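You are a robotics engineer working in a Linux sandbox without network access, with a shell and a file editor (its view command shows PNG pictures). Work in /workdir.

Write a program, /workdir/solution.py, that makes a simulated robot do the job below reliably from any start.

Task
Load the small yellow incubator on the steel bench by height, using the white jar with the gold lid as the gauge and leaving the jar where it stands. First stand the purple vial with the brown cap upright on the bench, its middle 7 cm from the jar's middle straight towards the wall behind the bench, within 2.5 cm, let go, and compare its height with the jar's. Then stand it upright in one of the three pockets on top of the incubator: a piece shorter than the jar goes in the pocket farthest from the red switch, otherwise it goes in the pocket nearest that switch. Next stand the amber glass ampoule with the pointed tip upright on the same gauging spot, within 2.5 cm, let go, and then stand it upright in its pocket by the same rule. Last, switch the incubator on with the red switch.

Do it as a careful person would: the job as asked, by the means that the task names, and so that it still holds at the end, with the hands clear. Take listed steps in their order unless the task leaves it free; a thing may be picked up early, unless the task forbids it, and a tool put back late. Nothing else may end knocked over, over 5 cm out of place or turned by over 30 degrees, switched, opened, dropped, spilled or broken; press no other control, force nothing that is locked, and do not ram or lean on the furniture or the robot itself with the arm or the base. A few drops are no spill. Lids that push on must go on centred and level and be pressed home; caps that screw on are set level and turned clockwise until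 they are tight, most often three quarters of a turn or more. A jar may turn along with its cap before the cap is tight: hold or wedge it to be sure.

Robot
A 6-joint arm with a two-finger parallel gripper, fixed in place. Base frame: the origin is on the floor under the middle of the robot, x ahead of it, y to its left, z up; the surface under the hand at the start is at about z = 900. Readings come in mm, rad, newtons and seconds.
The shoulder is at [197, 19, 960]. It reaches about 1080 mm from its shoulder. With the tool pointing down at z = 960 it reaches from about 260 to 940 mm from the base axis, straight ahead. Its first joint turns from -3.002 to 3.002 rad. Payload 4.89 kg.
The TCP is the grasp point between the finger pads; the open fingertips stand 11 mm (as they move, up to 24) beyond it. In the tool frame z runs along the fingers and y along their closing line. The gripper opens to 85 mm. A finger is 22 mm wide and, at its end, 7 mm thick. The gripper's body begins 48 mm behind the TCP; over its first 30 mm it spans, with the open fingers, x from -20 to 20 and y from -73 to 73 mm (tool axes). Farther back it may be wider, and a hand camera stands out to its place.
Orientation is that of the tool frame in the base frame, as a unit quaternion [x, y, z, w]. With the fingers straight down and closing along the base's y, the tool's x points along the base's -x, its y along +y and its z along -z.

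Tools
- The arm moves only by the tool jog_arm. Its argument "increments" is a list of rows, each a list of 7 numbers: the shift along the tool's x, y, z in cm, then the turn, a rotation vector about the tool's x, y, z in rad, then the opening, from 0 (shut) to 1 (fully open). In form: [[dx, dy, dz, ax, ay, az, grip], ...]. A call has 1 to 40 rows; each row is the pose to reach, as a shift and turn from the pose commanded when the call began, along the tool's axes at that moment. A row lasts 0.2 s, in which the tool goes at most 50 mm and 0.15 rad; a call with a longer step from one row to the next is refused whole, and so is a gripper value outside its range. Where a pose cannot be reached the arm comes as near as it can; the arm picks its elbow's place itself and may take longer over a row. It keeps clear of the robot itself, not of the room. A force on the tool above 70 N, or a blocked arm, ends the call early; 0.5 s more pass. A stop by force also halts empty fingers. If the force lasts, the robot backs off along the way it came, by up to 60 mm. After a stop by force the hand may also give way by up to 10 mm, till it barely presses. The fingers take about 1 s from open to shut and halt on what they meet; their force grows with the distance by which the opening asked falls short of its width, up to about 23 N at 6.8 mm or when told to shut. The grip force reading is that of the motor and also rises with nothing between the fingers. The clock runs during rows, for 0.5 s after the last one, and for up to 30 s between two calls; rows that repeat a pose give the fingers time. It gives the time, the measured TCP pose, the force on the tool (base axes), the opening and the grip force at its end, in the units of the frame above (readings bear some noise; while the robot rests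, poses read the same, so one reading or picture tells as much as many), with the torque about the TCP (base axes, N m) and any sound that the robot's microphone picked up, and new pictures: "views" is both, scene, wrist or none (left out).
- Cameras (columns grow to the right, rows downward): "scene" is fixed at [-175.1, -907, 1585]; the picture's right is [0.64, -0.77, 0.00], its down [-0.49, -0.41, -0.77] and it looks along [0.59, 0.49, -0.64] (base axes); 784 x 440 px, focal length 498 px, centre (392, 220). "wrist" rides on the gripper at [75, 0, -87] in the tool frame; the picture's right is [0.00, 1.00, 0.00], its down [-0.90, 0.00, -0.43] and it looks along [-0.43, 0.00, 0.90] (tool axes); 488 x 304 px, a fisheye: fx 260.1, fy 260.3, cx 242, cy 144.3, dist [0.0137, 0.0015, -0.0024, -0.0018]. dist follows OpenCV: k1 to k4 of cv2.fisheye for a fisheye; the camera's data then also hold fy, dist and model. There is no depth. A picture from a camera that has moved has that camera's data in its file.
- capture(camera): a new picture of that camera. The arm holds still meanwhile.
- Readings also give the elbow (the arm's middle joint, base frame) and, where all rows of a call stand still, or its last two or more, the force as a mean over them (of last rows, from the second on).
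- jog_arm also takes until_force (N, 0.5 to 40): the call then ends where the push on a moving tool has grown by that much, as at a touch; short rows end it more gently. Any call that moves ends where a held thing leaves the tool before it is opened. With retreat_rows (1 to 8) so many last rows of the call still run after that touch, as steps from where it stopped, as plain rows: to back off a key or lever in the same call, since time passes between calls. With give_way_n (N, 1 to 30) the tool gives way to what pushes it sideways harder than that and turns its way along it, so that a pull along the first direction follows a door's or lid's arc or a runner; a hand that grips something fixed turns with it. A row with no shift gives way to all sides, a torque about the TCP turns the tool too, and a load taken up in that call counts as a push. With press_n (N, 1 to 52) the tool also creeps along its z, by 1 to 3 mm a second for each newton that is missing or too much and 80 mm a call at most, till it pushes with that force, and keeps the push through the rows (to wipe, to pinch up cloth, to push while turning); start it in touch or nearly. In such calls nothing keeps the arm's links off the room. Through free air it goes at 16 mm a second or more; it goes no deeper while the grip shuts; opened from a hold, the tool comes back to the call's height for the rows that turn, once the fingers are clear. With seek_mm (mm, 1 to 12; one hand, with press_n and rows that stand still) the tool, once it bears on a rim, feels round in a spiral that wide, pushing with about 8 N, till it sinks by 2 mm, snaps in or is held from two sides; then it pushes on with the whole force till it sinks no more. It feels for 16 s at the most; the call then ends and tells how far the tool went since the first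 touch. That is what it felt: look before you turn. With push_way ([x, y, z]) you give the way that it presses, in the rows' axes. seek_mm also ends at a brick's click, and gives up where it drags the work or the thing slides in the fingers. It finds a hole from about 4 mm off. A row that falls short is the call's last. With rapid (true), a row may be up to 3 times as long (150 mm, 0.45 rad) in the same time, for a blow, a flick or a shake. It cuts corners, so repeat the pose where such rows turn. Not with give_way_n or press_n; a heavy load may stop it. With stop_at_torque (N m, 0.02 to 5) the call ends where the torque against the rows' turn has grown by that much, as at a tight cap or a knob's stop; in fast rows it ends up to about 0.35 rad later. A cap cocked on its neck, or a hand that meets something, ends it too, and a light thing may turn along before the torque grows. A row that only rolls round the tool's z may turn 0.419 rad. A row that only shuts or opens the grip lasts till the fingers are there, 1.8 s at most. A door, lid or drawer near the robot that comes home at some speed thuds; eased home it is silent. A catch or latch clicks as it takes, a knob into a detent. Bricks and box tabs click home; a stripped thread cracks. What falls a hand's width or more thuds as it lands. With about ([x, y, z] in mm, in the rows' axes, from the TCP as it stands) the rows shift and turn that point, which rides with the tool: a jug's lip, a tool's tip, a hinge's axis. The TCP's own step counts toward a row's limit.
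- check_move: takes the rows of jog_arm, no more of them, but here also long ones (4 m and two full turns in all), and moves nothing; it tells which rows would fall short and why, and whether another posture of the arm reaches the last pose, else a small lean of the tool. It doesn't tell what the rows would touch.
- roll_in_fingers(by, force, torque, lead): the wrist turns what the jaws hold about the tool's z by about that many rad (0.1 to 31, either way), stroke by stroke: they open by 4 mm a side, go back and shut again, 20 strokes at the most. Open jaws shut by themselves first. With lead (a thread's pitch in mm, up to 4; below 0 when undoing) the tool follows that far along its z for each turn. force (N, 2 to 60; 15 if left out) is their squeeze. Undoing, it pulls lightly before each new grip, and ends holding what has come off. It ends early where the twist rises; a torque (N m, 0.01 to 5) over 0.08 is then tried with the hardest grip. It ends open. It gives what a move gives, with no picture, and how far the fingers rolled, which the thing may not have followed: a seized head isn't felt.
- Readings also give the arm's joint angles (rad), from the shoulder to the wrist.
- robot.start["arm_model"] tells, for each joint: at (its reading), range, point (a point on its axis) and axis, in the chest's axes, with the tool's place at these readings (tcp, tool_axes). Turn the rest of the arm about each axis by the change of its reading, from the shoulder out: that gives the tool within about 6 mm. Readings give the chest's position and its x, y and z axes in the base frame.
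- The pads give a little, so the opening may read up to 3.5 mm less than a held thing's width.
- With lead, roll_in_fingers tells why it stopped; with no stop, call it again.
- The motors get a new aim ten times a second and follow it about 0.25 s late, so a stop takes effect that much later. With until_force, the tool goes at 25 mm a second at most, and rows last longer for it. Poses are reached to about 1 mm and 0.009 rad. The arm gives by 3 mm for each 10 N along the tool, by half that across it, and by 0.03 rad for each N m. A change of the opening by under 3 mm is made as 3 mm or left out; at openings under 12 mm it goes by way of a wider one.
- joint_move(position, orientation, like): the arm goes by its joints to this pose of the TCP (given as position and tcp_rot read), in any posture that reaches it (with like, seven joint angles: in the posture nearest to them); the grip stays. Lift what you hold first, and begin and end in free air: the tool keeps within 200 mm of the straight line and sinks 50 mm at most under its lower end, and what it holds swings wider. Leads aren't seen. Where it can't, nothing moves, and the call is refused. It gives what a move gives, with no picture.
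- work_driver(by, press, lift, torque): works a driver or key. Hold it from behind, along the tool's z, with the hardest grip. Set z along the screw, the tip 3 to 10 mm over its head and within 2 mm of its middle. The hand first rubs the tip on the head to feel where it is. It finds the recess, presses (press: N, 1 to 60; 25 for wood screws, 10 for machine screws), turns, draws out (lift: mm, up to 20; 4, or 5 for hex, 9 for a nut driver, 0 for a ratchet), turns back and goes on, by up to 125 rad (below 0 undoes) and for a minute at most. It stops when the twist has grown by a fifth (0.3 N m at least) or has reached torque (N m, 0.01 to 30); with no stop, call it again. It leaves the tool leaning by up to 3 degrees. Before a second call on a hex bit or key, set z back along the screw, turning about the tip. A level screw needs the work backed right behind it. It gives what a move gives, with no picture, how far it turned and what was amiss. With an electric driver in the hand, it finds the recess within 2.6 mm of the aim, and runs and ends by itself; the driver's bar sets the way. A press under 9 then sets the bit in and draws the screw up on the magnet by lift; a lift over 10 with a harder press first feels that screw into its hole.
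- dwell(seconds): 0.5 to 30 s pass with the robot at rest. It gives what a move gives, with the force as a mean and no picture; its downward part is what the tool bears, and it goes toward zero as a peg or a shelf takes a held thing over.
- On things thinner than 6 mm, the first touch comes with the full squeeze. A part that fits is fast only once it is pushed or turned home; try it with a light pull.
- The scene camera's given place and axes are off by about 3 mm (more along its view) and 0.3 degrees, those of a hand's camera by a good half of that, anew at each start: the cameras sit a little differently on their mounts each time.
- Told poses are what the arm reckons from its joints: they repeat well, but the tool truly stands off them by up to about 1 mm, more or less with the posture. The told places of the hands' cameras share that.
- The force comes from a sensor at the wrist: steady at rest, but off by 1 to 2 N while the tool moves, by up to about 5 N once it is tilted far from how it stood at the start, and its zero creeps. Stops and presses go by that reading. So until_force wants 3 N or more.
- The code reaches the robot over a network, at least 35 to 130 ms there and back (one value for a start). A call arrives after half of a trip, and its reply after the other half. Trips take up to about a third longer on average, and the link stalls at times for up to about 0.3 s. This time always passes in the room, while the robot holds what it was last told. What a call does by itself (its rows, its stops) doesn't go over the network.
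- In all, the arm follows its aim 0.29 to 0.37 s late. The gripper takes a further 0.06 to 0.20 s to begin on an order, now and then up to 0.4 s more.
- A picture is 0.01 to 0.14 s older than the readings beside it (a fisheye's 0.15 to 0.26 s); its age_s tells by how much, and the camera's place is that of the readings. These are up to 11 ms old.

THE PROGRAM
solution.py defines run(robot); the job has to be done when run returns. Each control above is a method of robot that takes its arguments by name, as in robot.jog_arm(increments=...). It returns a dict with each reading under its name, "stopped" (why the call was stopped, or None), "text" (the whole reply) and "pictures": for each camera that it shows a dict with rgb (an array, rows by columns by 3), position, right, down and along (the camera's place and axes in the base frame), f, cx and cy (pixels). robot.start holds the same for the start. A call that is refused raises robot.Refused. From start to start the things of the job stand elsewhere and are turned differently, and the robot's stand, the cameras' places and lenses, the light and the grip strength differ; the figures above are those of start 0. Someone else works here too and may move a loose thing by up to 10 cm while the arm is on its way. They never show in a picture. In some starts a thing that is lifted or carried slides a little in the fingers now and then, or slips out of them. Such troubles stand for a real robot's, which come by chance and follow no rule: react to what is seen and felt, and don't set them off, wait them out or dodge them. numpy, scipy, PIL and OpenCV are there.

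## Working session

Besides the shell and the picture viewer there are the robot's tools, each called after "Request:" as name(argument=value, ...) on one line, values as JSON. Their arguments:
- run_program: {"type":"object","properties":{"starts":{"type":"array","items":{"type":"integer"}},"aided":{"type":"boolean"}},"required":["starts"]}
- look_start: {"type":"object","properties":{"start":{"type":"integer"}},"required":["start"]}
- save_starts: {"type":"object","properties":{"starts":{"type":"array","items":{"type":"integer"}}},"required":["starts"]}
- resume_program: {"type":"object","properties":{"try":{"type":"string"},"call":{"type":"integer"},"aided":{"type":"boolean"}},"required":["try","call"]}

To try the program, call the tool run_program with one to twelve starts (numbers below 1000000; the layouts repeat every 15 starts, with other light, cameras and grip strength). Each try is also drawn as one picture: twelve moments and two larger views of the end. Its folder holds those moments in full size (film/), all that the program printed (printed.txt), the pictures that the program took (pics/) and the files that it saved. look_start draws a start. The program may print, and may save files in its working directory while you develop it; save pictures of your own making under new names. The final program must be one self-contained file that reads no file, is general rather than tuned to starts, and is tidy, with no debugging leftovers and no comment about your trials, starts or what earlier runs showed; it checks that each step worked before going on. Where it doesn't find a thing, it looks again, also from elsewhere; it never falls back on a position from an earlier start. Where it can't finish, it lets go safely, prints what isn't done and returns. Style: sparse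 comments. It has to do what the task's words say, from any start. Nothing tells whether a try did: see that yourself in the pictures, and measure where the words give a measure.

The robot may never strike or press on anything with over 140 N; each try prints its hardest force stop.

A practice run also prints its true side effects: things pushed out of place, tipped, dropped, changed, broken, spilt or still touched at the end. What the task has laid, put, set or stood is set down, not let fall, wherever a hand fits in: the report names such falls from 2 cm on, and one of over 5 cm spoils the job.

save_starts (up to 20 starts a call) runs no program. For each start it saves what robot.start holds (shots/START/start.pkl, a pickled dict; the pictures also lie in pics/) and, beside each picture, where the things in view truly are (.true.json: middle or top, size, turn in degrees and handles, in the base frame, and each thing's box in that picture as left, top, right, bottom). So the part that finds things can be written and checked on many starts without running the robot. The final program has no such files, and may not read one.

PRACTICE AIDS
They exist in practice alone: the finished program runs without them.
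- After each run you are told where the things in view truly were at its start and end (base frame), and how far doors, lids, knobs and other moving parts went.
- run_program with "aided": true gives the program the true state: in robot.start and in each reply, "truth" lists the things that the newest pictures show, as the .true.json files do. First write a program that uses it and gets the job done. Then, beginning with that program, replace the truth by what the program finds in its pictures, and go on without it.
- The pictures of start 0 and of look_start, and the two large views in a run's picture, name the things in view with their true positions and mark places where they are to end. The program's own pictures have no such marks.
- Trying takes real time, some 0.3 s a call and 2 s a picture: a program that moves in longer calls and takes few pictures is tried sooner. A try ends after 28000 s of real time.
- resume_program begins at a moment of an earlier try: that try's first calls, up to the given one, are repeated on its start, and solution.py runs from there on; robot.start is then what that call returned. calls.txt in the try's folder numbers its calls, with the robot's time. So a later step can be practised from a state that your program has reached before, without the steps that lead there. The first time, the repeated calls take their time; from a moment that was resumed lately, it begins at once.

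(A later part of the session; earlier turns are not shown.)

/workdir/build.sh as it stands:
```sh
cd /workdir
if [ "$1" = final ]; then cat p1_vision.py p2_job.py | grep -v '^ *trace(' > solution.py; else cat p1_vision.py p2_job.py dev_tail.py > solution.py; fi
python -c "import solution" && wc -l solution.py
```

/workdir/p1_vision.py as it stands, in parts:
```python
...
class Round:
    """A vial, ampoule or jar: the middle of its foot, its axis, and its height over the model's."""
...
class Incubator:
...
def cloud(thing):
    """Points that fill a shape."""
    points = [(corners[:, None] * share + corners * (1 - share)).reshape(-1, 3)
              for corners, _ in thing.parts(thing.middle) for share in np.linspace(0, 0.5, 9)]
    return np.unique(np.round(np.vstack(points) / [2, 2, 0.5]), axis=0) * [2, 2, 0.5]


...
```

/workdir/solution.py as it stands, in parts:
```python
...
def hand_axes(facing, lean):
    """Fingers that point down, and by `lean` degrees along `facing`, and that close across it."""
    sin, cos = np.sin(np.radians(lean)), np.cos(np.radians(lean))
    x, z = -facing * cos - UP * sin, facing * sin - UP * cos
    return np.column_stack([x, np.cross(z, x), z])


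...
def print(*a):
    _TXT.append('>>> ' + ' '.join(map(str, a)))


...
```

Request:
run_program(starts=[9,13,20], aided=true)

```text
start 9: the program ran to its end; ended at 17 s after 13 calls; force stops 0; side effects: none; picture: runs/012_start9/film.png
truly, at the start (base frame, mm): spore test vial middle [311.0, -399.0, 924.0], turned -28.0 degrees; sterilizing bench top top [523.0, -226.0, 900.0], turned -135.0 degrees; test incubator left pocket top [441.0, -690.0, 945.0], turned -135.0 degrees; lifting ampoule middle [397.0, -313.0, 928.0], turned -103.0 degrees; test incubator right pocket top [393.0, -738.0, 945.0], turned -135.0 degrees; test incubator power switch middle [335.0, -703.0, 942.0], turned to -7.0 degrees (shut -7.0, open 7.0); lid of the jar of firming cream middle [106.0, -672.0, 948.0], turned 135.0 degrees; jar of firming cream middle [106.0, -672.0, 925.0], turned 135.0 degrees
truly, at the end (base frame, mm): spore test vial middle [311.0, -399.0, 924.0], turned -28.0 degrees; sterilizing bench top top [523.0, -226.0, 900.0], turned -135.0 degrees; test incubator left pocket top [441.0, -690.0, 945.0], turned -135.0 degrees; lifting ampoule middle [397.0, -313.0, 928.0], turned -103.0 degrees; test incubator right pocket top [393.0, -738.0, 945.0], turned -135.0 degrees; test incubator power switch middle [335.0, -703.0, 942.0], turned to -7.0 degrees (shut -7.0, open 7.0); steam sterilizer dip tube middle [552.0, -495.0, 1034.0], slid to -0.0 (shut 0.0, open 110.0); steam sterilizer program dial middle [584.0, -301.0, 1050.0], turned to 0.0 degrees (shut 0.0, open 60.0); sterilizer feed cup middle [552.0, -495.0, 945.0], turned 135.0 degrees; steam sterilizer start button middle [592.0, -309.0, 960.0], slid to -0.0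 (shut 0.0, open 3.0); test incubator middle [401.0, -698.0, 933.0], turned -135.0 degrees; lid of the jar of firming cream middle [106.0, -672.0, 948.0], turned 135.0 degrees; steam sterilizer door bolt middle [652.0, -235.0, 1135.0], slid to 0.0 (shut 0.0, open 30.0); jar of firming cream middle [106.0, -672.0, 925.0], turned 135.0 degrees; sterilizing bench fourth stack top drawer middle [232.0, -636.0, 744.0], slid to 0.0 (shut 0.0, open 359.0)
truly, parts that move: test incubator power switch turns from -7 (shut) to 7 (open) degrees: -7 at the start, -7 to -7 on the way, -7 at the end; steam sterilizer dip tube slides from 0 (shut) to 110 (open) mm: -0 at the start, -0 to -0 on the way, -0 at the end; sterilizing bench fourth stack top drawer slides from 0 (shut) to 359 (open) mm: 0 at the start, 0 to 0 on the way, 0 at the end; steam sterilizer program dial turns from 0 (shut) to 60 (open) degrees: 0 at the start, 0 to 0 on the way, 0 at the end; water still lid turns from 0 (shut) to 100 (open) degrees: -0 at the start, -0 to -0 on the way, -0 at the end; water still start button slides from 0 (shut) to 3 (open) mm: -0 at the start, -0 to -0 on the way, -0 at the end; steam sterilizer start button slides from 0 (shut) to 3 (open) mm: -0 at the start, -0 to -0 on the way, -0 at the end; steam sterilizer door bolt slides from 0 (shut) to 30 (open) mm: 0 at the start, 0 to 0 on the way, 0 at the end
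>>> Traceback (most recent call last):
  File "solution.py", line 1117, in run
    _run(_Spy(robot))
    ~~~~^^^^^^^^^^^^^
  File "solution.py", line 1050, in run
    while steps and job.attempt(*step

start 13: the program ran to its end; ended at 17 s after 13 calls; force stops 0; side effects: none; picture: runs/012_start13/film.png
truly, at the start (base frame, mm): spore test vial middle [347.0, -384.0, 924.0], turned -34.0 degrees; sterilizing bench top top [523.0, -226.0, 900.0], turned -135.0 degrees; test incubator left pocket top [441.0, -690.0, 945.0], turned -135.0 degrees; lifting ampoule middle [294.0, -591.0, 928.0], turned -151.0 degrees; test incubator right pocket top [393.0, -738.0, 945.0], turned -135.0 degrees; test incubator power switch middle [335.0, -703.0, 942.0], turned to -7.0 degrees (shut -7.0, open 7.0); lid of the jar of firming cream middle [106.0, -672.0, 948.0], turned 135.0 degrees; jar of firming cream middle [106.0, -672.0, 925.0], turned 135.0 degrees
truly, at the end (base frame, mm): spore test vial middle [347.0, -384.0, 924.0], turned -34.0 degrees; sterilizing bench top top [523.0, -226.0, 900.0], turned -135.0 degrees; test incubator left pocket top [441.0, -690.0, 945.0], turned -135.0 degrees; lifting ampoule middle [294.0, -591.0, 928.0], turned -151.0 degrees; test incubator right pocket top [393.0, -738.0, 945.0], turned -135.0 degrees; test incubator power switch middle [335.0, -703.0, 942.0], turned to -7.0 degrees (shut -7.0, open 7.0); steam sterilizer dip tube middle [552.0, -495.0, 1034.0], slid to -0.0 (shut 0.0, open 110.0); steam sterilizer program dial middle [584.0, -301.0, 1050.0], turned to 0.0 degrees (shut 0.0, open 60.0); steam sterilizer start button middle [592.0, -309.0, 960.0], slid to -0.0 (shut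 0.0, open 3.0); sterilizer feed cup middle [552.0, -495.0, 945.0], turned 135.0 degrees; steam sterilizer door bolt middle [652.0, -235.0, 1135.0], slid to 0.0 (shut 0.0, open 30.0); test incubator middle [401.0, -698.0, 933.0], turned -135.0 degrees; lid of the jar of firming cream middle [106.0, -672.0, 948.0], turned 135.0 degrees; jar of firming cream middle [106.0, -672.0, 925.0], turned 135.0 degrees; sterilizing bench third stack top drawer middle [582.0, -285.0, 744.0], slid to 0.0 (shut 0.0, open 359.0)
truly, parts that move: test incubator power switch turns from -7 (shut) to 7 (open) degrees: -7 at the start, -7 to -7 on the way, -7 at the end; steam sterilizer dip tube slides from 0 (shut) to 110 (open) mm: -0 at the start, -0 to -0 on the way, -0 at the end; sterilizing bench fourth stack top drawer slides from 0 (shut) to 359 (open) mm: 0 at the start, 0 to 0 on the way, 0 at the end; steam sterilizer program dial turns from 0 (shut) to 60 (open) degrees: 0 at the start, 0 to 0 on the way, 0 at the end; water still lid turns from 0 (shut) to 100 (open) degrees: -0 at the start, -0 to -0 on the way, -0 at the end; steam sterilizer start button slides from 0 (shut) to 3 (open) mm: -0 at the start, -0 to -0 on the way, -0 at the end; steam sterilizer door bolt slides from 0 (shut) to 30 (open) mm: 0 at the start, 0 to 0 on the way, 0 at the end; sterilizing bench third stack top drawer slides from 0 (shut) to 359 (open) mm: 0 at the start, 0 to 0 on the way, 0 at the end
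>>> Traceback (most recent call last):
  File "solution.py", line 1117, in run
    _run(_Spy(robot))
    ~~~~^^^^^^^^^^^^^
  File "solution.py", line 1050, in run
    while steps and job.attempt(*step

start 20: the program ran to its end; ended at 18 s after 18 calls; force stops 0; side effects: none; picture: runs/012_start20/film.png
truly, at the start (base frame, mm): spore test vial middle [250.0, -431.0, 924.0], turned 77.0 degrees; sterilizing bench top top [488.0, -191.0, 900.0], turned -135.0 degrees; test incubator left pocket top [406.0, -655.0, 945.0], turned -135.0 degrees; lifting ampoule middle [159.0, -377.0, 928.0], turned 16.0 degrees; test incubator right pocket top [358.0, -703.0, 945.0], turned -135.0 degrees; test incubator power switch middle [300.0, -668.0, 942.0], turned to -7.0 degrees (shut -7.0, open 7.0); glass beaker middle [-163.0, -884.0, 965.0], turned 135.0 degrees; lid of the jar of firming cream middle [71.0, -636.0, 948.0], turned 135.0 degrees; jar of firming cream middle [71.0, -636.0, 925.0], turned 135.0 degrees
truly, at the end (base frame, mm): spore test vial middle [250.0, -431.0, 924.0], turned 77.0 degrees; sterilizing bench top top [488.0, -191.0, 900.0], turned -135.0 degrees; test incubator left pocket top [406.0, -655.0, 945.0], turned -135.0 degrees; lifting ampoule middle [159.0, -377.0, 928.0], turned 16.0 degrees; test incubator right pocket top [358.0, -703.0, 945.0], turned -135.0 degrees; test incubator power switch middle [300.0, -668.0, 942.0], turned to -7.0 degrees (shut -7.0, open 7.0); steam sterilizer dip tube middle [516.0, -460.0, 1034.0], slid to -0.0 (shut 0.0, open 110.0); lid of the jar of firming cream middle [71.0, -636.0, 948.0], turned 135.0 degrees; jar of firming cream middle [71.0, -636.0,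 925.0], turned 135.0 degrees; test incubator middle [366.0, -663.0, 933.0], turned -135.0 degrees; sterilizer feed cup middle [516.0, -460.0, 945.0], turned 135.0 degrees; steam sterilizer program dial middle [548.0, -265.0, 1050.0], turned to 0.0 degrees (shut 0.0, open 60.0); steam sterilizer start button middle [556.0, -273.0, 960.0], slid to -0.0 (shut 0.0, open 3.0); sterilizing bench fourth stack top drawer middle [196.0, -601.0, 744.0], slid to 0.0 (shut 0.0, open 359.0)
truly, parts that move: test incubator power switch turns from -7 (shut) to 7 (open) degrees: -7 at the start, -7 to -7 on the way, -7 at the end; water still start button slides from 0 (shut) to 3 (open) mm: -0 at the start, -0 to -0 on the way, -0 at the end; water still lid turns from 0 (shut) to 100 (open) degrees: -0 at the start, -0 to -0 on the way, -0 at the end; sterilizing bench fourth stack top drawer slides from 0 (shut) to 359 (open) mm: 0 at the start, 0 to 0 on the way, 0 at the end; steam sterilizer program dial turns from 0 (shut) to 60 (open) degrees: 0 at the start, 0 to 0 on the way, 0 at the end; steam sterilizer dip tube slides from 0 (shut) to 110 (open) mm: -0 at the start, -0 to -0 on the way, -0 at the end; steam sterilizer start button slides from 0 (shut) to 3 (open) mm: -0 at the start, -0 to -0 on the way, -0 at the end
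>>> Traceback (most recent call last):
  File "solution.py", line 1117, in run
    _run(_Spy(robot))
    ~~~~^^^^^^^^^^^^^
  File "solution.py", line 1050, in run
    while steps and job.attempt(*step
```

```bash
cd /workdir && cat runs/012_start9/trace.txt | cut -c1-260; cat runs/012_start20/trace.txt | cut -c1-260 | head -40
```

```text
c1 pic0 survey/search/first_views st vial[311.0, -399.0, 924.0]/0 ampoule[397.0, -313.0, 928.0]/0 g cream[106.0, -672.0, 925.0]/0 cubator[401.0, -698.0, 933.0]/0
   search incubator 0.93
c3 t3 survey/lookouts [192.9, -464.2, 1123.9] F[-0.2, 0.5, 0.2] gap 85.3 0.1  
c4 pic1 survey/lookouts st vial[311.0, -399.0, 924.0]/0 ampoule[397.0, -313.0, 928.0]/0 g cream[106.0, -672.0, 925.0]/0 cubator[401.0, -698.0, 933.0]/0
   pieces [('vial', [314.0, -399.0, 924.0], np.True_, 0.77), ('ampoule', [402.0, -311.0, 928.0], np.True_, 0.71)]
   search jar 0.94
c5 t6 calibrate/look_at_incubator/travel [389.8, -680.8, 1057.8] F[-0.5, 0.9, -0.7] gap 85.3 0.1  
c6 pic2 calibrate/look_at_incubator st vial[311.0, -399.0, 924.0]/0 ampoule[397.0, -313.0, 928.0]/0 cubator[401.0, -698.0, 933.0]/0 g cream[106.0, -672.0, 925.0]/0
   stays incubator [ 419.7 -715.2  900. ] 0.94
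c7 t10 calibrate/look_at_incubator/travel [391.1, -690.6, 1057.8] F[-0.4, 0.1, -0.4] gap 85.3 0.2  
c8 pic3 calibrate/look_at_incubator st vial[311.0, -399.0, 924.0]/0 ampoule[397.0, -313.0, 928.0]/0 cubator[401.0, -698.0, 933.0]/0 g cream[106.0, -672.0, 925.0]/0
   stays incubator [ 417.8 -716.5  900. ] 0.92
c9 t13 calibrate/look_at_incubator/travel [390.0, -689.4, 1058.7] F[0.0, 0.6, -0.7] gap 85.3 0.1  
c10 pic4 calibrate/look_at_incubator st vial[311.0, -399.0, 924.0]/0 ampoule[397.0, -313.0, 928.0]/0 cubator[401.0, -698.0, 933.0]/0 g cream[106.0, -672.0, 925.0]/0
   stays incubator [ 418.3 -715.8  900. ] 0.93
   calibrate [-1.9 -0.2  3.7] [0.1]
c12 t16 gauge/find_piece/look_at/travel [300.0, -382.7, 1102.8] F[-0.6, 0.4, 0.0] gap 42.5 0.0  
c13 pic5 gauge/find_piece/look_at st vial[311.0, -399.0, 924.0]/0 ampoule[397.0, -313.0, 928.0]/0 cubator[401.0, -698.0, 933.0]/0 g cream[106.0, -672.0, 925.0]/0
   pieces [('vial', [313.0, -401.0, 924.0], np.True_, 0.82), ('ampoule', [399.0, -314.0, 928.0], np.True_, 0.79)]
>>> Traceback (most recent call last):
  File "solution.py", line 1117, in run
    _run(_Spy(robot))
    ~~~~^^^^^^^^^^^^^
  File "solution.py", line 1050, in run
    while steps and job.attempt(*steps[0][1:]):
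                    ~~~~~~~~~~~^^^^^^^^^^^^^^^
  File "solution.py", line 1024, in attempt
    step(*arguments)
    ~~~~^^^^^^^^^^^^
  File "solution.py", line 898, in gauge
    self.pick(self.find_piece(kind), FOR_BENCH)
              ~~~~~~~~~~~~~~~^^^^^^
  File "solution.py", line 688, in find_piece
    seen = self.look_at(lead, sure)
  File "solution.py", line 660, in look_at
    grasps = self.ranked(standing, self.standing_grasps(standing, FOR_BENCH))
  File "solution.py", line 749, in ranked
    others = np.vstack([others[np.linalg.norm(level(others - piece.middle), axis=1) < 130], np.zeros(3)])
                                              ~~~~~^^^^^^^^^^^^^^^^^^^^^^^
  File "solution.py", line 50, in level
    return np.array([v[0], v[1], 0.0])
           ~~~~~~~~^^^^^^^^^^^^^^^^^^^
ValueError: setting an array element with a sequence. The requested array has an inhomogeneous shape after 1 dimensions. The detected shape was (3,) + inhomogeneous part.

c1 pic0 survey/search/first_views st vial[250.0, -431.0, 924.0]/0 ampoule[159.0, -377.0, 928.0]/0 g cream[71.0, -636.0, 925.0]/0
   search incubator 0.92
c2 check survey/lookouts row 2 (row 2: the arm would meet the robot's body; short by 508.0 mm and 0.768 rad; another posture of the arm reaches the last pose) would fall short: row 2 (row 2: the arm would meet the robot's body; short by 508.0 mm and 0.768 rad;
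c3 check survey/lookouts row 2 (row 2: the arm would meet the robot's body; short by 520.0 mm and 0.785 rad; another posture of the arm reaches the last pose) would fall short: row 2 (row 2: the arm would meet the robot's body; short by 520.0 mm and 0.785 rad;
c4 check survey/lookouts row 2 (row 2: the arm would meet the robot's body; short by 448.0 mm and 0.733 rad; another posture of the arm reaches the last pose) would fall short: row 2 (row 2: the arm would meet the robot's body; short by 448.0 mm and 0.733 rad;
c5 check survey/lookouts row 2 (row 2: the arm would meet the robot's body; short by 460.0 mm and 0.75 rad; another posture of the arm reaches the last pose) would fall short: row 2 (row 2: the arm would meet the robot's body; short by 460.0 mm and 0.75 rad; a
c7 t3 survey/lookouts [-109.1, -768.4, 1156.1] F[0.3, 1.0, -0.5] gap 85.1 0.1  
c8 t6 survey/lookouts [164.7, -437.3, 1123.8] F[-0.4, 0.6, -0.3] gap 85.1 0.1  
c9 pic1 survey/lookouts st vial[250.0, -431.0, 924.0]/0 ampoule[159.0, -377.0, 928.0]/0 g cream[71.0, -636.0, 925.0]/0 cubator[366.0, -663.0, 933.0]/0
   pieces [('vial', [248.0, -429.0, 924.0], np.True_, 0.8), ('ampoule', [156.0, -374.0, 928.0], np.True_, 0.79)]
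   search jar 0.95
c10 t9 calibrate/look_at_incubator/travel [358.1, -656.1, 1057.5] F[-0.2, 0.5, -0.9] gap 85.1 0.0  
c11 pic2 calibrate/look_at_incubator st vial[250.0, -431.0, 924.0]/0 ampoule[159.0, -377.0, 928.0]/0 cubator[366.0, -663.0, 933.0]/0 g cream[71.0, -636.0, 925.0]/0
   stays incubator [ 381.8 -676.8  900. ] 0.94
c12 t13 calibrate/look_at_incubator/travel [353.3, -651.5, 1058.2] F[0.4, 0.5, -1.1] gap 85.1 0.1  
c13 pic3 calibrate/look_at_incubator st vial[250.0, -431.0, 924.0]/0 ampoule[159.0, -377.0, 928.0]/0 cubator[366.0, -663.0, 933.0]/0 g cream[71.0, -636.0, 925.0]/0
   stays incubator [ 379.1 -680.6  900. ] 0.92
c14 t15 calibrate/look_at_incubator/travel [351.3, -652.9, 1058.5] F[-0.1, 0.3, -1.1] gap 85.1 0.1  
c15 pic4 calibrate/look_at_incubator st vial[250.0, -431.0, 924.0]/0 ampoule[159.0, -377.0, 928.0]/0 cubator[366.0, -663.0, 933.0]/0 g cream[71.0, -636.0, 925.0]/0
   stays incubator [ 379.2 -678.4  900. ] 0.93
   calibrate [-3.6  0.5  4.1] [0.]
c17 t18 gauge/find_piece/look_at/travel [232.2, -413.6, 1102.8] F[0.4, 0.8, 0.0] gap 42.4 0.1  
c18 pic5 gauge/find_piece/look_at st vial[250.0, -431.0, 924.0]/0 ampoule[159.0, -377.0, 928.0]/0 g cream[71.0, -636.0, 925.0]/0 cubator[366.0, -663.0, 933.0]/0
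   pieces [('ampoule', [158.0, -376.0, 928.0], np.True_, 0.84), ('vial', [249.0, -431.0, 924.0], np.True_, 0.82)]
>>> Traceback (most recent call last):
  File "solution.py", line 1117, in run
    _run(_Spy(robot))
    ~~~~^^^^^^^^^^^^^
  File "solution.py", line 1050, in run
    while steps and job.attempt(*steps[0][1:]):
                    ~~~~~~~~~~~^^^^^^^^^^^^^^^
  File "solution.py", line 1024, in attempt
    step(*arguments)
    ~~~~^^^^^^^^^^^^
  File "solution.py", line 898, in gauge
    self.pick(self.find_piece(kind), FOR_BENCH)
              ~~~~~~~~~~~~~~~^^^^^^
  File "solution.py", line 688, in find_piece
    seen = self.look_at(lead, sure)
  File "solution.py", line 660, in look_at
```

```bash
cd /workdir && python - <<'E'
import re
s=open('p1_vision.py').read()
s=s.replace("    return np.array([v[0], v[1], 0.0])\n","    return v * np.array([1.0, 1.0, 0.0])\n")
open('p1_vision.py','w').write(s)
E
sh build.sh && python - <<'E'
import solution as S, numpy as np, time
W=np.array([1,-1,0])/2**.5
print(np.cross(S.hand_axes(W,15)[:,1],S.UP), W)
for th in (S.Incubator(np.array([0,0,900.]),W), S.Round('jar',np.array([0,0,900.]),S.UP), S.Round('vial',np.array([0,0,900.]),S.UP)):
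    t=time.time(); c=S.cloud(th); print(th.kind,c.shape,time.time()-t)
E
```

```text
1122 solution.py
[ 0.70710678 -0.70710678  0.        ] [ 0.70710678 -0.70710678  0.        ]
incubator (7213, 3) 0.013463020324707031
jar (21013, 3) 0.08905267715454102
vial (2695, 3) 0.041442155838012695
```

Request:
run_program(starts=[9,13,20], aided=true)

```text
start 9: the program ran to its end; ended at 186 s after 132 calls; force stops 0; side effects: none; picture: runs/013_start9/film.png
truly, at the start (base frame, mm): spore test vial middle [311.0, -399.0, 924.0], turned -28.0 degrees; sterilizing bench top top [523.0, -226.0, 900.0], turned -135.0 degrees; test incubator left pocket top [441.0, -690.0, 945.0], turned -135.0 degrees; lifting ampoule middle [397.0, -313.0, 928.0], turned -103.0 degrees; test incubator right pocket top [393.0, -738.0, 945.0], turned -135.0 degrees; test incubator power switch middle [335.0, -703.0, 942.0], turned to -7.0 degrees (shut -7.0, open 7.0); lid of the jar of firming cream middle [106.0, -672.0, 948.0], turned 135.0 degrees; jar of firming cream middle [106.0, -672.0, 925.0], turned 135.0 degrees
truly, at the end (base frame, mm): spore test vial middle [442.0, -690.0, 969.0], turned -44.0 degrees; sterilizing bench top top [523.0, -226.0, 900.0], turned -135.0 degrees; test incubator left pocket top [442.0, -690.0, 945.0], turned -135.0 degrees; lifting ampoule middle [394.0, -739.0, 973.0], turned -124.0 degrees; test incubator right pocket top [394.0, -739.0, 945.0], turned -135.0 degrees; test incubator power switch middle [336.0, -704.0, 942.0], turned to 7.0 degrees (shut -7.0, open 7.0); lid of the jar of firming cream middle [106.0, -672.0, 948.0], turned 135.0 degrees; jar of firming cream middle [106.0, -672.0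, 925.0], turned 135.0 degrees; test incubator middle [402.0, -699.0, 933.0], turned -135.0 degrees; steam sterilizer dip tube middle [552.0, -495.0, 1034.0], slid to -0.0 (shut 0.0, open 110.0); sterilizer feed cup middle [552.0, -495.0, 945.0], turned 135.0 degrees; water still start button middle [133.0, -908.0, 935.0], slid to -0.0 (shut 0.0, open 3.0); water still lid middle [231.0, -956.0, 1140.0], turned to -0.0 degrees (shut 0.0, open 100.0); water still middle [230.0, -951.0, 1005.0], turned -135.0 degrees; steam sterilizer start button middle [592.0, -309.0, 960.0], slid to -0.0 (shut 0.0, open 3.0); test incubator cord middle [529.0, -853.0, 920.0]
truly, parts that move: test incubator power switch turns from -7 (shut) to 7 (open) degrees: -7 at the start, -7 to 7 on the way, 7 at the end; steam sterilizer dip tube slides from 0 (shut) to 110 (open) mm: -0 at the start, -0 to -0 on the way, -0 at the end; sterilizing bench fourth stack top drawer slides from 0 (shut) to 359 (open) mm: 0 at the start, 0 to 0 on the way, 0 at the end; steam sterilizer program dial turns from 0 (shut) to 60 (open) degrees: 0 at the start, 0 to 0 on the way, 0 at the end; water still lid turns from 0 (shut) to 100 (open) degrees: -0 at the start, -0 to -0 on the way, -0 at the end; water still start button slides from 0 (shut) to 3 (open) mm: -0 at the start, -0 to -0 on the way, -0 at the end; steam sterilizer start button slides from 0 (shut) to 3 (open) mm: -0 at the start, -0 to -0 on the way, -0 at the end; steam sterilizer door bolt slides from 0 (shut) to 30 (open) mm: 0 at the start, 0 to 0 on the way, 0 at the end
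>>> The vial measures 47.5 mm, the jar 54.7 mm.
>>> The ampoule measures 55.0 mm, the jar 54.8 mm.
>>> Both pieces are loaded and it is on.

start 13: the program ran to its end; ended at 171 s after 131 calls; force stops 0; side effects: none; picture: runs/013_start13/film.png
truly, at the start (base frame, mm): spore test vial middle [347.0, -384.0, 924.0], turned -34.0 degrees; sterilizing bench top top [523.0, -226.0, 900.0], turned -135.0 degrees; test incubator left pocket top [441.0, -690.0, 945.0], turned -135.0 degrees; lifting ampoule middle [294.0, -591.0, 928.0], turned -151.0 degrees; test incubator right pocket top [393.0, -738.0, 945.0], turned -135.0 degrees; test incubator power switch middle [335.0, -703.0, 942.0], turned to -7.0 degrees (shut -7.0, open 7.0); lid of the jar of firming cream middle [106.0, -672.0, 948.0], turned 135.0 degrees; jar of firming cream middle [106.0, -672.0, 925.0], turned 135.0 degrees
truly, at the end (base frame, mm): spore test vial middle [440.0, -690.0, 969.0], turned -58.0 degrees; sterilizing bench top top [523.0, -226.0, 900.0], turned -135.0 degrees; test incubator left pocket top [441.0, -690.0, 945.0], turned -135.0 degrees; lifting ampoule middle [393.0, -739.0, 973.0], turned -177.0 degrees; test incubator right pocket top [394.0, -739.0, 945.0], turned -135.0 degrees; test incubator power switch middle [336.0, -704.0, 942.0], turned to 7.0 degrees (shut -7.0, open 7.0); lid of the jar of firming cream middle [106.0, -672.0, 948.0], turned 135.0 degrees; jar of firming cream middle [106.0, -672.0, 925.0], turned 135.0 degrees; test incubator middle [402.0, -699.0, 933.0], turned -135.0 degrees; steam sterilizer dip tube middle [552.0, -495.0, 1034.0], slid to -0.0 (shut 0.0, open 110.0); sterilizer feed cup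 middle [552.0, -495.0, 945.0], turned 135.0 degrees; sterilizing bench fourth stack top drawer middle [232.0, -636.0, 744.0], slid to 0.0 (shut 0.0, open 359.0); water still start button middle [133.0, -908.0, 935.0], slid to -0.0 (shut 0.0, open 3.0); steam sterilizer program dial middle [584.0, -301.0, 1050.0], turned to 0.0 degrees (shut 0.0, open 60.0); water still lid middle [231.0, -956.0, 1140.0], turned to -0.0 degrees (shut 0.0, open 100.0); water still middle [230.0, -951.0, 1005.0], turned -135.0 degrees
truly, parts that move: test incubator power switch turns from -7 (shut) to 7 (open) degrees: -7 at the start, -7 to 7 on the way, 7 at the end; steam sterilizer dip tube slides from 0 (shut) to 110 (open) mm: -0 at the start, -0 to -0 on the way, -0 at the end; sterilizing bench fourth stack top drawer slides from 0 (shut) to 359 (open) mm: 0 at the start, 0 to 0 on the way, 0 at the end; steam sterilizer program dial turns from 0 (shut) to 60 (open) degrees: 0 at the start, 0 to 0 on the way, 0 at the end; water still lid turns from 0 (shut) to 100 (open) degrees: -0 at the start, -0 to -0 on the way, -0 at the end; steam sterilizer start button slides from 0 (shut) to 3 (open) mm: -0 at the start, -0 to -0 on the way, -0 at the end; steam sterilizer door bolt slides from 0 (shut) to 30 (open) mm: 0 at the start, 0 to 0 on the way, 0 at the end; sterilizing bench third stack top drawer slides from 0 (shut) to 359 (open) mm: 0 at the start, 0 to 0 on the way, 0 at the end
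>>> The vial measures 47.8 mm, the jar 55.5 mm.
>>> The ampoule measures 55.9 mm, the jar 55.7 mm.
>>> Both pieces are loaded and it is on.

start 20: the program ran to its end; ended at 183 s after 233 calls; force stops 0; side effects: spore vial tipped; picture: runs/013_start20/film.png
truly, at the start (base frame, mm): spore test vial middle [250.0, -431.0, 924.0], turned 77.0 degrees; sterilizing bench top top [488.0, -191.0, 900.0], turned -135.0 degrees; test incubator left pocket top [406.0, -655.0, 945.0], turned -135.0 degrees; lifting ampoule middle [159.0, -377.0, 928.0], turned 16.0 degrees; test incubator right pocket top [358.0, -703.0, 945.0], turned -135.0 degrees; test incubator power switch middle [300.0, -668.0, 942.0], turned to -7.0 degrees (shut -7.0, open 7.0); glass beaker middle [-163.0, -884.0, 965.0], turned 135.0 degrees; lid of the jar of firming cream middle [71.0, -636.0, 948.0], turned 135.0 degrees; jar of firming cream middle [71.0, -636.0, 925.0], turned 135.0 degrees
truly, at the end (base frame, mm): spore test vial middle [85.0, -513.0, 924.0], turned 22.0 degrees; sterilizing bench top top [488.0, -191.0, 900.0], turned -135.0 degrees; test incubator left pocket top [406.0, -655.0, 945.0], turned -135.0 degrees; lifting ampoule middle [159.0, -377.0, 928.0], turned 16.0 degrees; test incubator right pocket top [358.0, -703.0, 945.0], turned -135.0 degrees; test incubator power switch middle [300.0, -668.0, 942.0], turned to -7.0 degrees (shut -7.0, open 7.0); lid of the jar of firming cream middle [71.0, -636.0, 948.0], turned 135.0 degrees; jar of firming cream middle [71.0, -636.0, 925.0], turned 135.0 degrees; water still start button middle [98.0, -873.0, 935.0], slid to -0.0 (shut 0.0, open 3.0); glass beaker middle [-163.0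, -884.0, 965.0], turned 135.0 degrees; water still lid middle [196.0, -920.0, 1140.0], turned to -0.0 degrees (shut 0.0, open 100.0); water still middle [194.0, -916.0, 1005.0], turned -135.0 degrees; test incubator middle [366.0, -663.0, 933.0], turned -135.0 degrees; sterilizing bench fourth stack top drawer middle [196.0, -601.0, 744.0], slid to 0.0 (shut 0.0, open 359.0)
truly, parts that move: test incubator power switch turns from -7 (shut) to 7 (open) degrees: -7 at the start, -7 to -7 on the way, -7 at the end; water still start button slides from 0 (shut) to 3 (open) mm: -0 at the start, -0 to -0 on the way, -0 at the end; water still lid turns from 0 (shut) to 100 (open) degrees: -0 at the start, -0 to -0 on the way, -0 at the end; sterilizing bench fourth stack top drawer slides from 0 (shut) to 359 (open) mm: 0 at the start, 0 to 0 on the way, 0 at the end; steam sterilizer program dial turns from 0 (shut) to 60 (open) degrees: 0 at the start, 0 to 0 on the way, 0 at the end; steam sterilizer dip tube slides from 0 (shut) to 110 (open) mm: -0 at the start, -0 to -0 on the way, -0 at the end; steam sterilizer start button slides from 0 (shut) to 3 (open) mm: -0 at the start, -0 to -0 on the way, -0 at the end; sterilizing bench third stack top drawer slides from 0 (shut) to 359 (open) mm: 0 at the start, 0 to 0 on the way, 0 at the end
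>>> Setback: stopped in row 13: the held thing left the tool
>>> Setback: the vial isn't to be seen
>>> Setback: the vial isn't to be seen
>>> Setback: the vial isn't to be seen
>>> Setback: the vial isn't to be seen
>>> Setback: the vial isn't to be seen
>>> Not done: gauging the vial; loading the vial; gauging the ampoule; loading the ampoule; checking the pockets; switching on; checking the pockets again
```

```bash
cd /workdir && cat runs/013_start20/trace.txt | cut -c1-220 | sed -n 20,130p
```

```text
   stays incubator [ 379.6 -678.5  900. ] 0.93
   calibrate [-3.6  0.8  4.3] [0.1]
c17 t18 gauge/find_piece/look_at/travel [231.7, -414.5, 1102.8] F[-0.3, 0.8, -1.0] gap 42.4 0.1  
c18 pic5 gauge/find_piece/look_at st vial[250.0, -431.0, 924.0]/0 ampoule[159.0, -377.0, 928.0]/0 g cream[71.0, -636.0, 925.0]/0 cubator[366.0, -663.0, 933.0]/0
   pieces [('ampoule', [158.0, -376.0, 928.0], np.True_, 0.83), ('vial', [249.0, -431.0, 924.0], np.True_, 0.81)]
   ranked [(np.float64(70.9), np.float64(58.9), 0.1, 42), (np.float64(68.2), np.float64(61.5), 0.4, 42)]
c20 t20 gauge/find_piece/look_at/travel [221.7, -401.8, 1048.0] F[0.5, 0.1, -0.2] gap 42.4 0.0  
c21 pic6 gauge/find_piece/look_at st vial[250.0, -431.0, 924.0]/0 ampoule[159.0, -377.0, 928.0]/0 g cream[71.0, -636.0, 925.0]/0 cubator[366.0, -663.0, 933.0]/0
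   pieces [('vial', [250.0, -431.0, 924.0], np.True_, 0.84), ('ampoule', [159.0, -377.0, 928.0], np.True_, 0.84)]
   ranked [(np.float64(68.2), np.float64(56.8), 0.1, 42), (np.float64(65.6), np.float64(59.2), 0.4, 42)]
c23 t22 gauge/pick/take [235.1, -416.6, 1002.7] F[-0.1, 0.7, -1.6] gap 42.4 0.0  
c24 pic7 gauge/pick/take/confirm st vial[250.0, -431.0, 924.0]/0 ampoule[159.0, -377.0, 928.0]/0 g cream[71.0, -636.0, 925.0]/0 cubator[366.0, -663.0, 933.0]/0
   confirm [ 250.5 -431.5  924. ] 0.84
c25 t26 gauge/pick/take [246.2, -427.4, 948.5] F[-0.6, 0.2, 0.1] gap 42.4 0.0  
c26 pic8 gauge/pick/take/confirm st vial[250.0, -431.0, 924.0]/0 ampoule[159.0, -377.0, 928.0]/0 cubator[366.0, -663.0, 933.0]/0 g cream[71.0, -636.0, 925.0]/0
   confirm [ 250.9 -432.1  924. ] 0.8
c27 t28 gauge/pick/take [246.2, -427.4, 948.5] F[-0.6, 0.2, 0.2] gap 16.7 44.1  
c28 pic9 gauge/pick/take/check_hold st vial[250.0, -431.0, 924.0]/0 ampoule[159.0, -377.0, 928.0]/0 cubator[366.0, -663.0, 933.0]/0 g cream[71.0, -636.0, 925.0]/0
   hold [ 0.2 -0.1  0.7] 0.58
c29 t30 gauge/pick/lift [246.1, -427.4, 1018.9] F[-0.5, -0.4, -1.5] gap 16.7 43.4  
c30 pic10 gauge/pick/lift/check_hold st vial[250.0, -431.0, 994.0]/0 ampoule[159.0, -377.0, 928.0]/0 cubator[366.0, -663.0, 933.0]/0 g cream[71.0, -636.0, 925.0]/0
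   hold [-0.2  0.2 -0.7] 0.77
c31 t33 gauge/travel [129.1, -636.6, 1019.3] F[-0.9, 0.1, -1.1] gap 0.0 35.1 stopped in row 13: the held thing left the tool; the commanded pose is now the measured one 
>>> Setback: stopped in row 13: the held thing left the tool
c32 t34 recover [129.0, -636.3, 1052.6] F[-0.3, 0.0, -0.5] gap 0.0 35.6  
   ranked [(np.float64(8.5), np.float64(4.6), 6.1, 42), (np.float64(7.0), np.float64(5.6), 5.6, 42)]
c34 t37 gauge/find_piece/look_at/travel [111.5, -636.0, 1052.1] F[-0.1, 1.1, -0.5] gap 42.0 0.0  
c35 pic11 gauge/find_piece/look_at st vial[85.0, -513.0, 924.0]/180 ampoule[159.0, -377.0, 928.0]/0 g cream[71.0, -636.0, 925.0]/0 cubator[366.0, -663.0, 933.0]/0
   pieces [('ampoule', [160.0, -373.0, 928.0], np.True_, 0.64)]
c37 t40 gauge/find_piece/look_at/travel [143.7, -357.0, 1102.6] F[0.1, 0.3, -0.7] gap 42.0 0.1  
c38 pic12 gauge/find_piece/look_at st vial[85.0, -513.0, 924.0]/180 ampoule[159.0, -377.0, 928.0]/0 g cream[71.0, -636.0, 925.0]/0 cubator[366.0, -663.0, 933.0]/0
   pieces [('ampoule', [159.0, -377.0, 928.0], np.True_, 0.83), ('vial', [84.0, -521.0, 908.0], np.False_, 0.39)]
   ranked [(np.float64(785.8), np.float64(854.6), 0.1, 42), (np.float64(782.6), np.float64(858.7), 0.4, 42)]
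c39 check gauge/find_piece/look_at row 1 (row 1: the arm would meet the robot's body; short by 5.0 mm and 0.017 rad; no clear posture reaches the last pose from here; it does with the tool turned by [-0.175, 0.175, -0.07
c41 t42 gauge/find_piece/look_at/travel [133.2, -347.0, 1048.8] F[-0.5, 0.1, -0.1] gap 42.0 0.1  
c42 pic13 gauge/find_piece/look_at st vial[85.0, -513.0, 924.0]/180 ampoule[159.0, -377.0, 928.0]/0 g cream[71.0, -636.0, 925.0]/0 cubator[366.0, -663.0, 933.0]/0
   pieces [('ampoule', [160.0, -378.0, 928.0], np.True_, 0.85), ('vial', [85.0, -526.0, 908.0], np.False_, 0.42)]
c43 t44 gauge/find_piece/lookouts [133.2, -346.9, 1072.6] F[-0.6, 0.8, -0.8] gap 42.0 0.0  
c45 t46 gauge/find_piece/lookouts [163.0, -432.9, 1123.2] F[-0.3, 1.0, -0.9] gap 42.0 0.0  
c46 pic14 gauge/find_piece/lookouts st vial[85.0, -513.0, 924.0]/180 ampoule[159.0, -377.0, 928.0]/0 g cream[71.0, -636.0, 925.0]/0 cubator[366.0, -663.0, 933.0]/0
   pieces [('ampoule', [158.0, -377.0, 928.0], np.True_, 0.8)]
c48 t48 gauge/find_piece/lookouts [289.7, -304.5, 1123.1] F[0.0, 0.9, -0.4] gap 42.0 0.0  
c49 pic15 gauge/find_piece/lookouts st vial[85.0, -513.0, 924.0]/180 ampoule[159.0, -377.0, 928.0]/0 cubator[366.0, -663.0, 933.0]/0 g cream[71.0, -636.0, 925.0]/0
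   pieces [('ampoule', [157.0, -378.0, 928.0], np.True_, 0.81), ('vial', [78.0, -523.0, 908.0], np.False_, 0.41)]
c51 t52 gauge/find_piece/lookouts [34.4, -559.0, 1124.5] F[0.1, 1.1, 0.2] gap 42.0 0.0  
c52 pic16 gauge/find_piece/lookouts st vial[85.0, -513.0, 924.0]/180 ampoule[159.0, -377.0, 928.0]/0 g cream[71.0, -636.0, 925.0]/0 cubator[366.0, -663.0, 933.0]/0
   pieces [('ampoule', [159.0, -375.0, 928.0], np.True_, 0.72)]
c54 t54 gauge/find_piece/lookouts [238.4, -535.2, 1122.5] F[-1.0, 0.3, -0.9] gap 42.0 0.1  
c55 pic17 gauge/find_piece/lookouts st vial[85.0, -513.0, 924.0]/180 ampoule[159.0, -377.0, 928.0]/0 cubator[366.0, -663.0, 933.0]/0 g cream[71.0, -636.0, 925.0]/0
   pieces []
c57 t58 gauge/find_piece/lookouts [395.4, -198.9, 1123.6] F[-0.1, 1.4, 0.1] gap 42.0 0.1  
c58 pic18 gauge/find_piece/lookouts st vial[85.0, -513.0, 924.0]/180 ampoule[159.0, -377.0, 928.0]/0
   pieces [('ampoule', [158.0, -377.0, 928.0], np.True_, 0.8), ('ampoule', [289.0, -738.0, 908.0], np.False_, 0.48)]
c59 check gauge/find_piece/lookouts row 2 (row 2: the arm would meet the robot's body; short by 91.0 mm and 0.0 rad; no clear posture reaches the last pose from here; it does with the tool turned by [0.0, 0.262, 0.0] rad
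c60 check gauge/find_piece/lookouts row 2 (row 2: the arm would meet the robot's body; short by 91.0 mm and 0.0 rad; no clear posture reaches the last pose from here; it does with the tool turned by [0.0, 0.262, 0.0] rad
c61 check gauge/find_piece/lookouts row 2 (row 2: the arm would meet the robot's body; short by 92.0 mm and 0.0 rad; no clear posture reaches the last pose from here; it does with the tool turned by [0.0, 0.262, 0.0] rad
c62 check gauge/find_piece/lookouts row 2 (row 2: the arm would meet the robot's body; short by 92.0 mm and 0.0 rad; no clear posture reaches the last pose from here; it does with the tool turned by [0.0, 0.262, 0.0] rad
c63 check gauge/find_piece/lookouts row 2 (row 2: the arm would meet the robot's body; short by 91.0 mm and 0.0 rad; no clear posture reaches the last pose from here; it does with the tool turned by [0.0, 0.262, 0.0] rad
c64 check gauge/find_piece/lookouts row 2 (row 2: the arm would meet the robot's body; short by 91.0 mm and 0.0 rad; no clear posture reaches the last pose from here; it does with the tool turned by [0.0, 0.262, 0.0] rad
c65 check gauge/find_piece/lookouts row 2 (row 2: the arm would meet the robot's body; short by 91.0 mm and 0.0 rad; no clear posture reaches the last pose from here; it does with the tool turned by [0.0, 0.262, 0.0] rad
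c66 check gauge/find_piece/lookouts row 2 (row 2: the arm would meet the robot's body; short by 91.0 mm and 0.0 rad; no clear posture reaches the last pose from here; it does with the tool turned by [0.0, 0.262, 0.0] rad
c67 check gauge/find_piece/lookouts row 2 (row 2: the arm would meet the robot's body; short by 92.0 mm and 0.0 rad; no clear posture reaches the last pose from here; it does with the tool turned by [0.0, 0.262, 0.0] rad
c68 check gauge/find_piece/lookouts row 2 (row 2: the arm would meet the robot's body; short by 92.0 mm and 0.0 rad; no clear posture reaches the last pose from here; it does with the tool turned by [0.0, 0.262, 0.0] rad
c69 t62 gauge/find_piece/lookouts [-20.3, -616.5, 1125.3] F[-0.4, 1.5, -1.3] gap 42.0 0.1  
c70 pic19 gauge/find_piece/lookouts st vial[85.0, -513.0, 924.0]/180 ampoule[159.0, -377.0, 928.0]/0 g cream[71.0, -636.0, 925.0]/0 cubator[366.0, -663.0, 933.0]/0
   pieces [('ampoule', [157.0, -376.0, 928.0], np.True_, 0.74)]
>>> Setback: the vial isn't to be seen
c71 t64 recover [-19.4, -615.9, 1125.1] F[-0.6, 1.7, -0.9] gap 58.7 0.1  
   ranked [(np.float64(8.5), np.float64(4.6), 6.1, 42), (np.float64(7.0), np.float64(5.6), 5.6, 42)]
c73 t66 gauge/find_piece/look_at/travel [111.1, -636.1, 1052.1] F[-0.5, 0.7, 0.1] gap 42.0 0.1  
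c74 pic20 gauge/find_piece/look_at st vial[85.0, -513.0, 924.0]/180 ampoule[159.0, -377.0, 928.0]/0 g cream[71.0, -636.0, 925.0]/0 cubator[366.0, -663.0, 933.0]/0
   pieces [('ampoule', [160.0, -373.0, 928.0], np.True_, 0.49)]
c75 t68 gauge/find_piece/lookouts [111.2, -636.3, 1073.3] F[0.0, 1.3, -0.7] gap 42.0 0.1  
c77 t70 gauge/find_piece/lookouts [162.6, -432.0, 1123.3] F[0.3, 0.7, -0.6] gap 42.0 0.0  
c78 pic21 gauge/find_piece/lookouts st vial[85.0, -513.0, 924.0]/180 ampoule[159.0, -377.0, 928.0]/0 g cream[71.0, -636.0, 925.0]/0 cubator[366.0, -663.0, 933.0]/0
   pieces [('ampoule', [159.0, -376.0, 928.0], np.True_, 0.78)]
c80 t72 gauge/find_piece/look_at/travel [143.4, -360.9, 1103.4] F[-0.4, 1.0, -1.3] gap 42.0 0.0  
c81 pic22 gauge/find_piece/look_at st vial[85.0, -513.0, 924.0]/180 ampoule[159.0, -377.0, 928.0]/0 g cream[71.0, -636.0, 925.0]/0 cubator[366.0, -663.0, 933.0]/0
   pieces [('ampoule', [159.0, -377.0, 928.0], np.True_, 0.82), ('vial', [84.0, -522.0, 908.0], np.False_, 0.4)]
   ranked [(np.float64(785.8), np.float64(854.4), 0.1, 42), (np.float64(782.7), np.float64(858.5), 0.4, 42)]
c82 check gauge/find_piece/look_at row 1 (row 1: the arm would meet the robot's body; short by 5.0 mm and 0.017 rad; no clear posture reaches the last pose from here; it does with the tool turned by [-0.175, 0.175, -0.07
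c84 t74 gauge/find_piece/look_at/travel [133.3, -346.2, 1048.2] F[-0.6, -0.1, -0.4] gap 42.0 0.1  
c85 pic23 gauge/find_piece/look_at st vial[85.0, -513.0, 924.0]/180 ampoule[159.0, -377.0, 928.0]/0 g cream[71.0, -636.0, 925.0]/0 cubator[366.0, -663.0, 933.0]/0
   pieces [('ampoule', [160.0, -378.0, 928.0], np.True_, 0.86), ('vial', [85.0, -526.0, 908.0], np.False_, 0.42)]
c86 t76 gauge/find_piece/lookouts [133.3, -346.3, 1073.3] F[-0.2, 0.0, -0.9] gap 42.0 0.1  
c88 t78 gauge/find_piece/lookouts [289.7, -305.0, 1123.6] F[-0.5, 0.2, -0.6] gap 42.0 0.0  
c89 pic24 gauge/find_piece/lookouts st vial[85.0, -513.0, 924.0]/180 ampoule[159.0, -377.0, 928.0]/0 cubator[366.0, -663.0, 933.0]/0 g cream[71.0, -636.0, 925.0]/0
   pieces [('ampoule', [158.0, -377.0, 928.0], np.True_, 0.8), ('vial', [78.0, -523.0, 908.0], np.False_, 0.4)]
c91 t81 gauge/find_piece/lookouts [35.3, -559.9, 1122.4] F[0.4, 1.1, -0.4] gap 42.0 0.1  
c92 pic25 gauge/find_piece/lookouts st vial[85.0, -513.0, 924.0]/180 ampoule[159.0, -377.0, 928.0]/0 g cream[71.0, -636.0, 925.0]/0 cubator[366.0, -663.0, 933.0]/0
   pieces [('ampoule', [159.0, -376.0, 928.0], np.True_, 0.74)]
c94 t84 gauge/find_piece/lookouts [238.3, -536.0, 1123.4] F[0.0, 0.6, -0.7] gap 42.0 0.0  
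c95 pic26 gauge/find_piece/lookouts st vial[85.0, -513.0, 924.0]/180 ampoule[159.0, -377.0, 928.0]/0 cubator[366.0, -663.0, 933.0]/0 g cream[71.0, -636.0, 925.0]/0
   pieces []
c97 t87 gauge/find_piece/lookouts [395.7, -198.8, 1123.8] F[0.6, 1.4, -0.7] gap 42.0 0.0  
c98 pic27 gauge/find_piece/lookouts st vial[85.0, -513.0, 924.0]/180 ampoule[159.0, -377.0, 928.0]/0
   pieces [('ampoule', [157.0, -378.0, 928.0], np.True_, 0.81), ('ampoule', [289.0, -730.0, 908.0], np.False_, 0.53)]
c100 t91 gauge/find_piece/look_at/travel [121.0, -563.3, 1102.7] F[-0.8, 0.1, -1.2] gap 42.0 0.1  
c101 pic28 gauge/find_piece/look_at st vial[85.0, -513.0, 924.0]/180 ampoule[159.0, -377.0, 928.0]/0 g cream[71.0, -636.0, 925.0]/0 cubator[366.0, -663.0, 933.0]/0
   pieces []
c102 check gauge/find_piece/lookouts row 2 (row 2: the arm would meet the robot's body; short by 98.0 mm and 0.175 rad; no clear posture reaches the last pose from here; it does with the tool turned by [0.0, 0.262, 0.0] 
c103 check gauge/find_piece/lookouts row 2 (row 2: the arm would meet the robot's body; short by 98.0 mm and 0.175 rad; no clear posture reaches the last pose from here; it does with the tool turned by [0.0, 0.262, 0.0] 
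c104 check gauge/find_piece/lookouts row 2 (row 2: the arm would meet the robot's body; short by 91.0 mm and 0.209 rad; no clear posture reaches the last pose from here; it does with the tool turned by [0.0, 0.262, 0.0] 
c105 check gauge/find_piece/lookouts row 2 (row 2: the arm would meet the robot's body; short by 91.0 mm and 0.209 rad; no clear posture reaches the last pose from here; it does with the tool turned by [0.0, 0.262, 0.0] 
c106 check gauge/find_piece/lookouts row 1, 2 (row 1: the arm would meet the robot's body; short by 53.0 mm and 0.0 rad; no clear posture reaches the last pose from here; it does with the tool turned by [0.0, 0.262, 0.0]
c107 check gauge/find_piece/lookouts row 1, 2 (row 1: the arm would meet the robot's body; short by 53.0 mm and 0.0 rad; no clear posture reaches the last pose from here; it does with the tool turned by [0.0, 0.262, 0.0]
c108 check gauge/find_piece/lookouts row 1, 2 (row 1: the arm would meet the robot's body; short by 114.0 mm and 0.0 rad; no clear posture reaches the last pose from here; it does with the tool turned by [0.0, 0.262, 0.0
c109 check gauge/find_piece/lookouts row 1, 2 (row 1: the arm would meet the robot's body; short by 114.0 mm and 0.0 rad; no clear posture reaches the last pose from here; it does with the tool turned by [0.0, 0.262, 0.0
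c110 check gauge/find_piece/lookouts row 1, 2 (row 1: the arm would meet the robot's body; short by 175.0 mm and 0.0 rad; no clear posture reaches the last pose from here; it does with the tool turned by [0.0, 0.262, 0.0
c111 check gauge/find_piece/lookouts row 1, 2 (row 1: the arm would meet the robot's body; short by 175.0 mm and 0.0 rad; no clear posture reaches the last pose from here; it does with the tool turned by [0.0, 0.262, 0.0
c112 t93 gauge/find_piece/lookouts [-0.1, -632.3, 1115.0] F[-0.1, 0.1, -0.2] gap 42.0 0.0  
```

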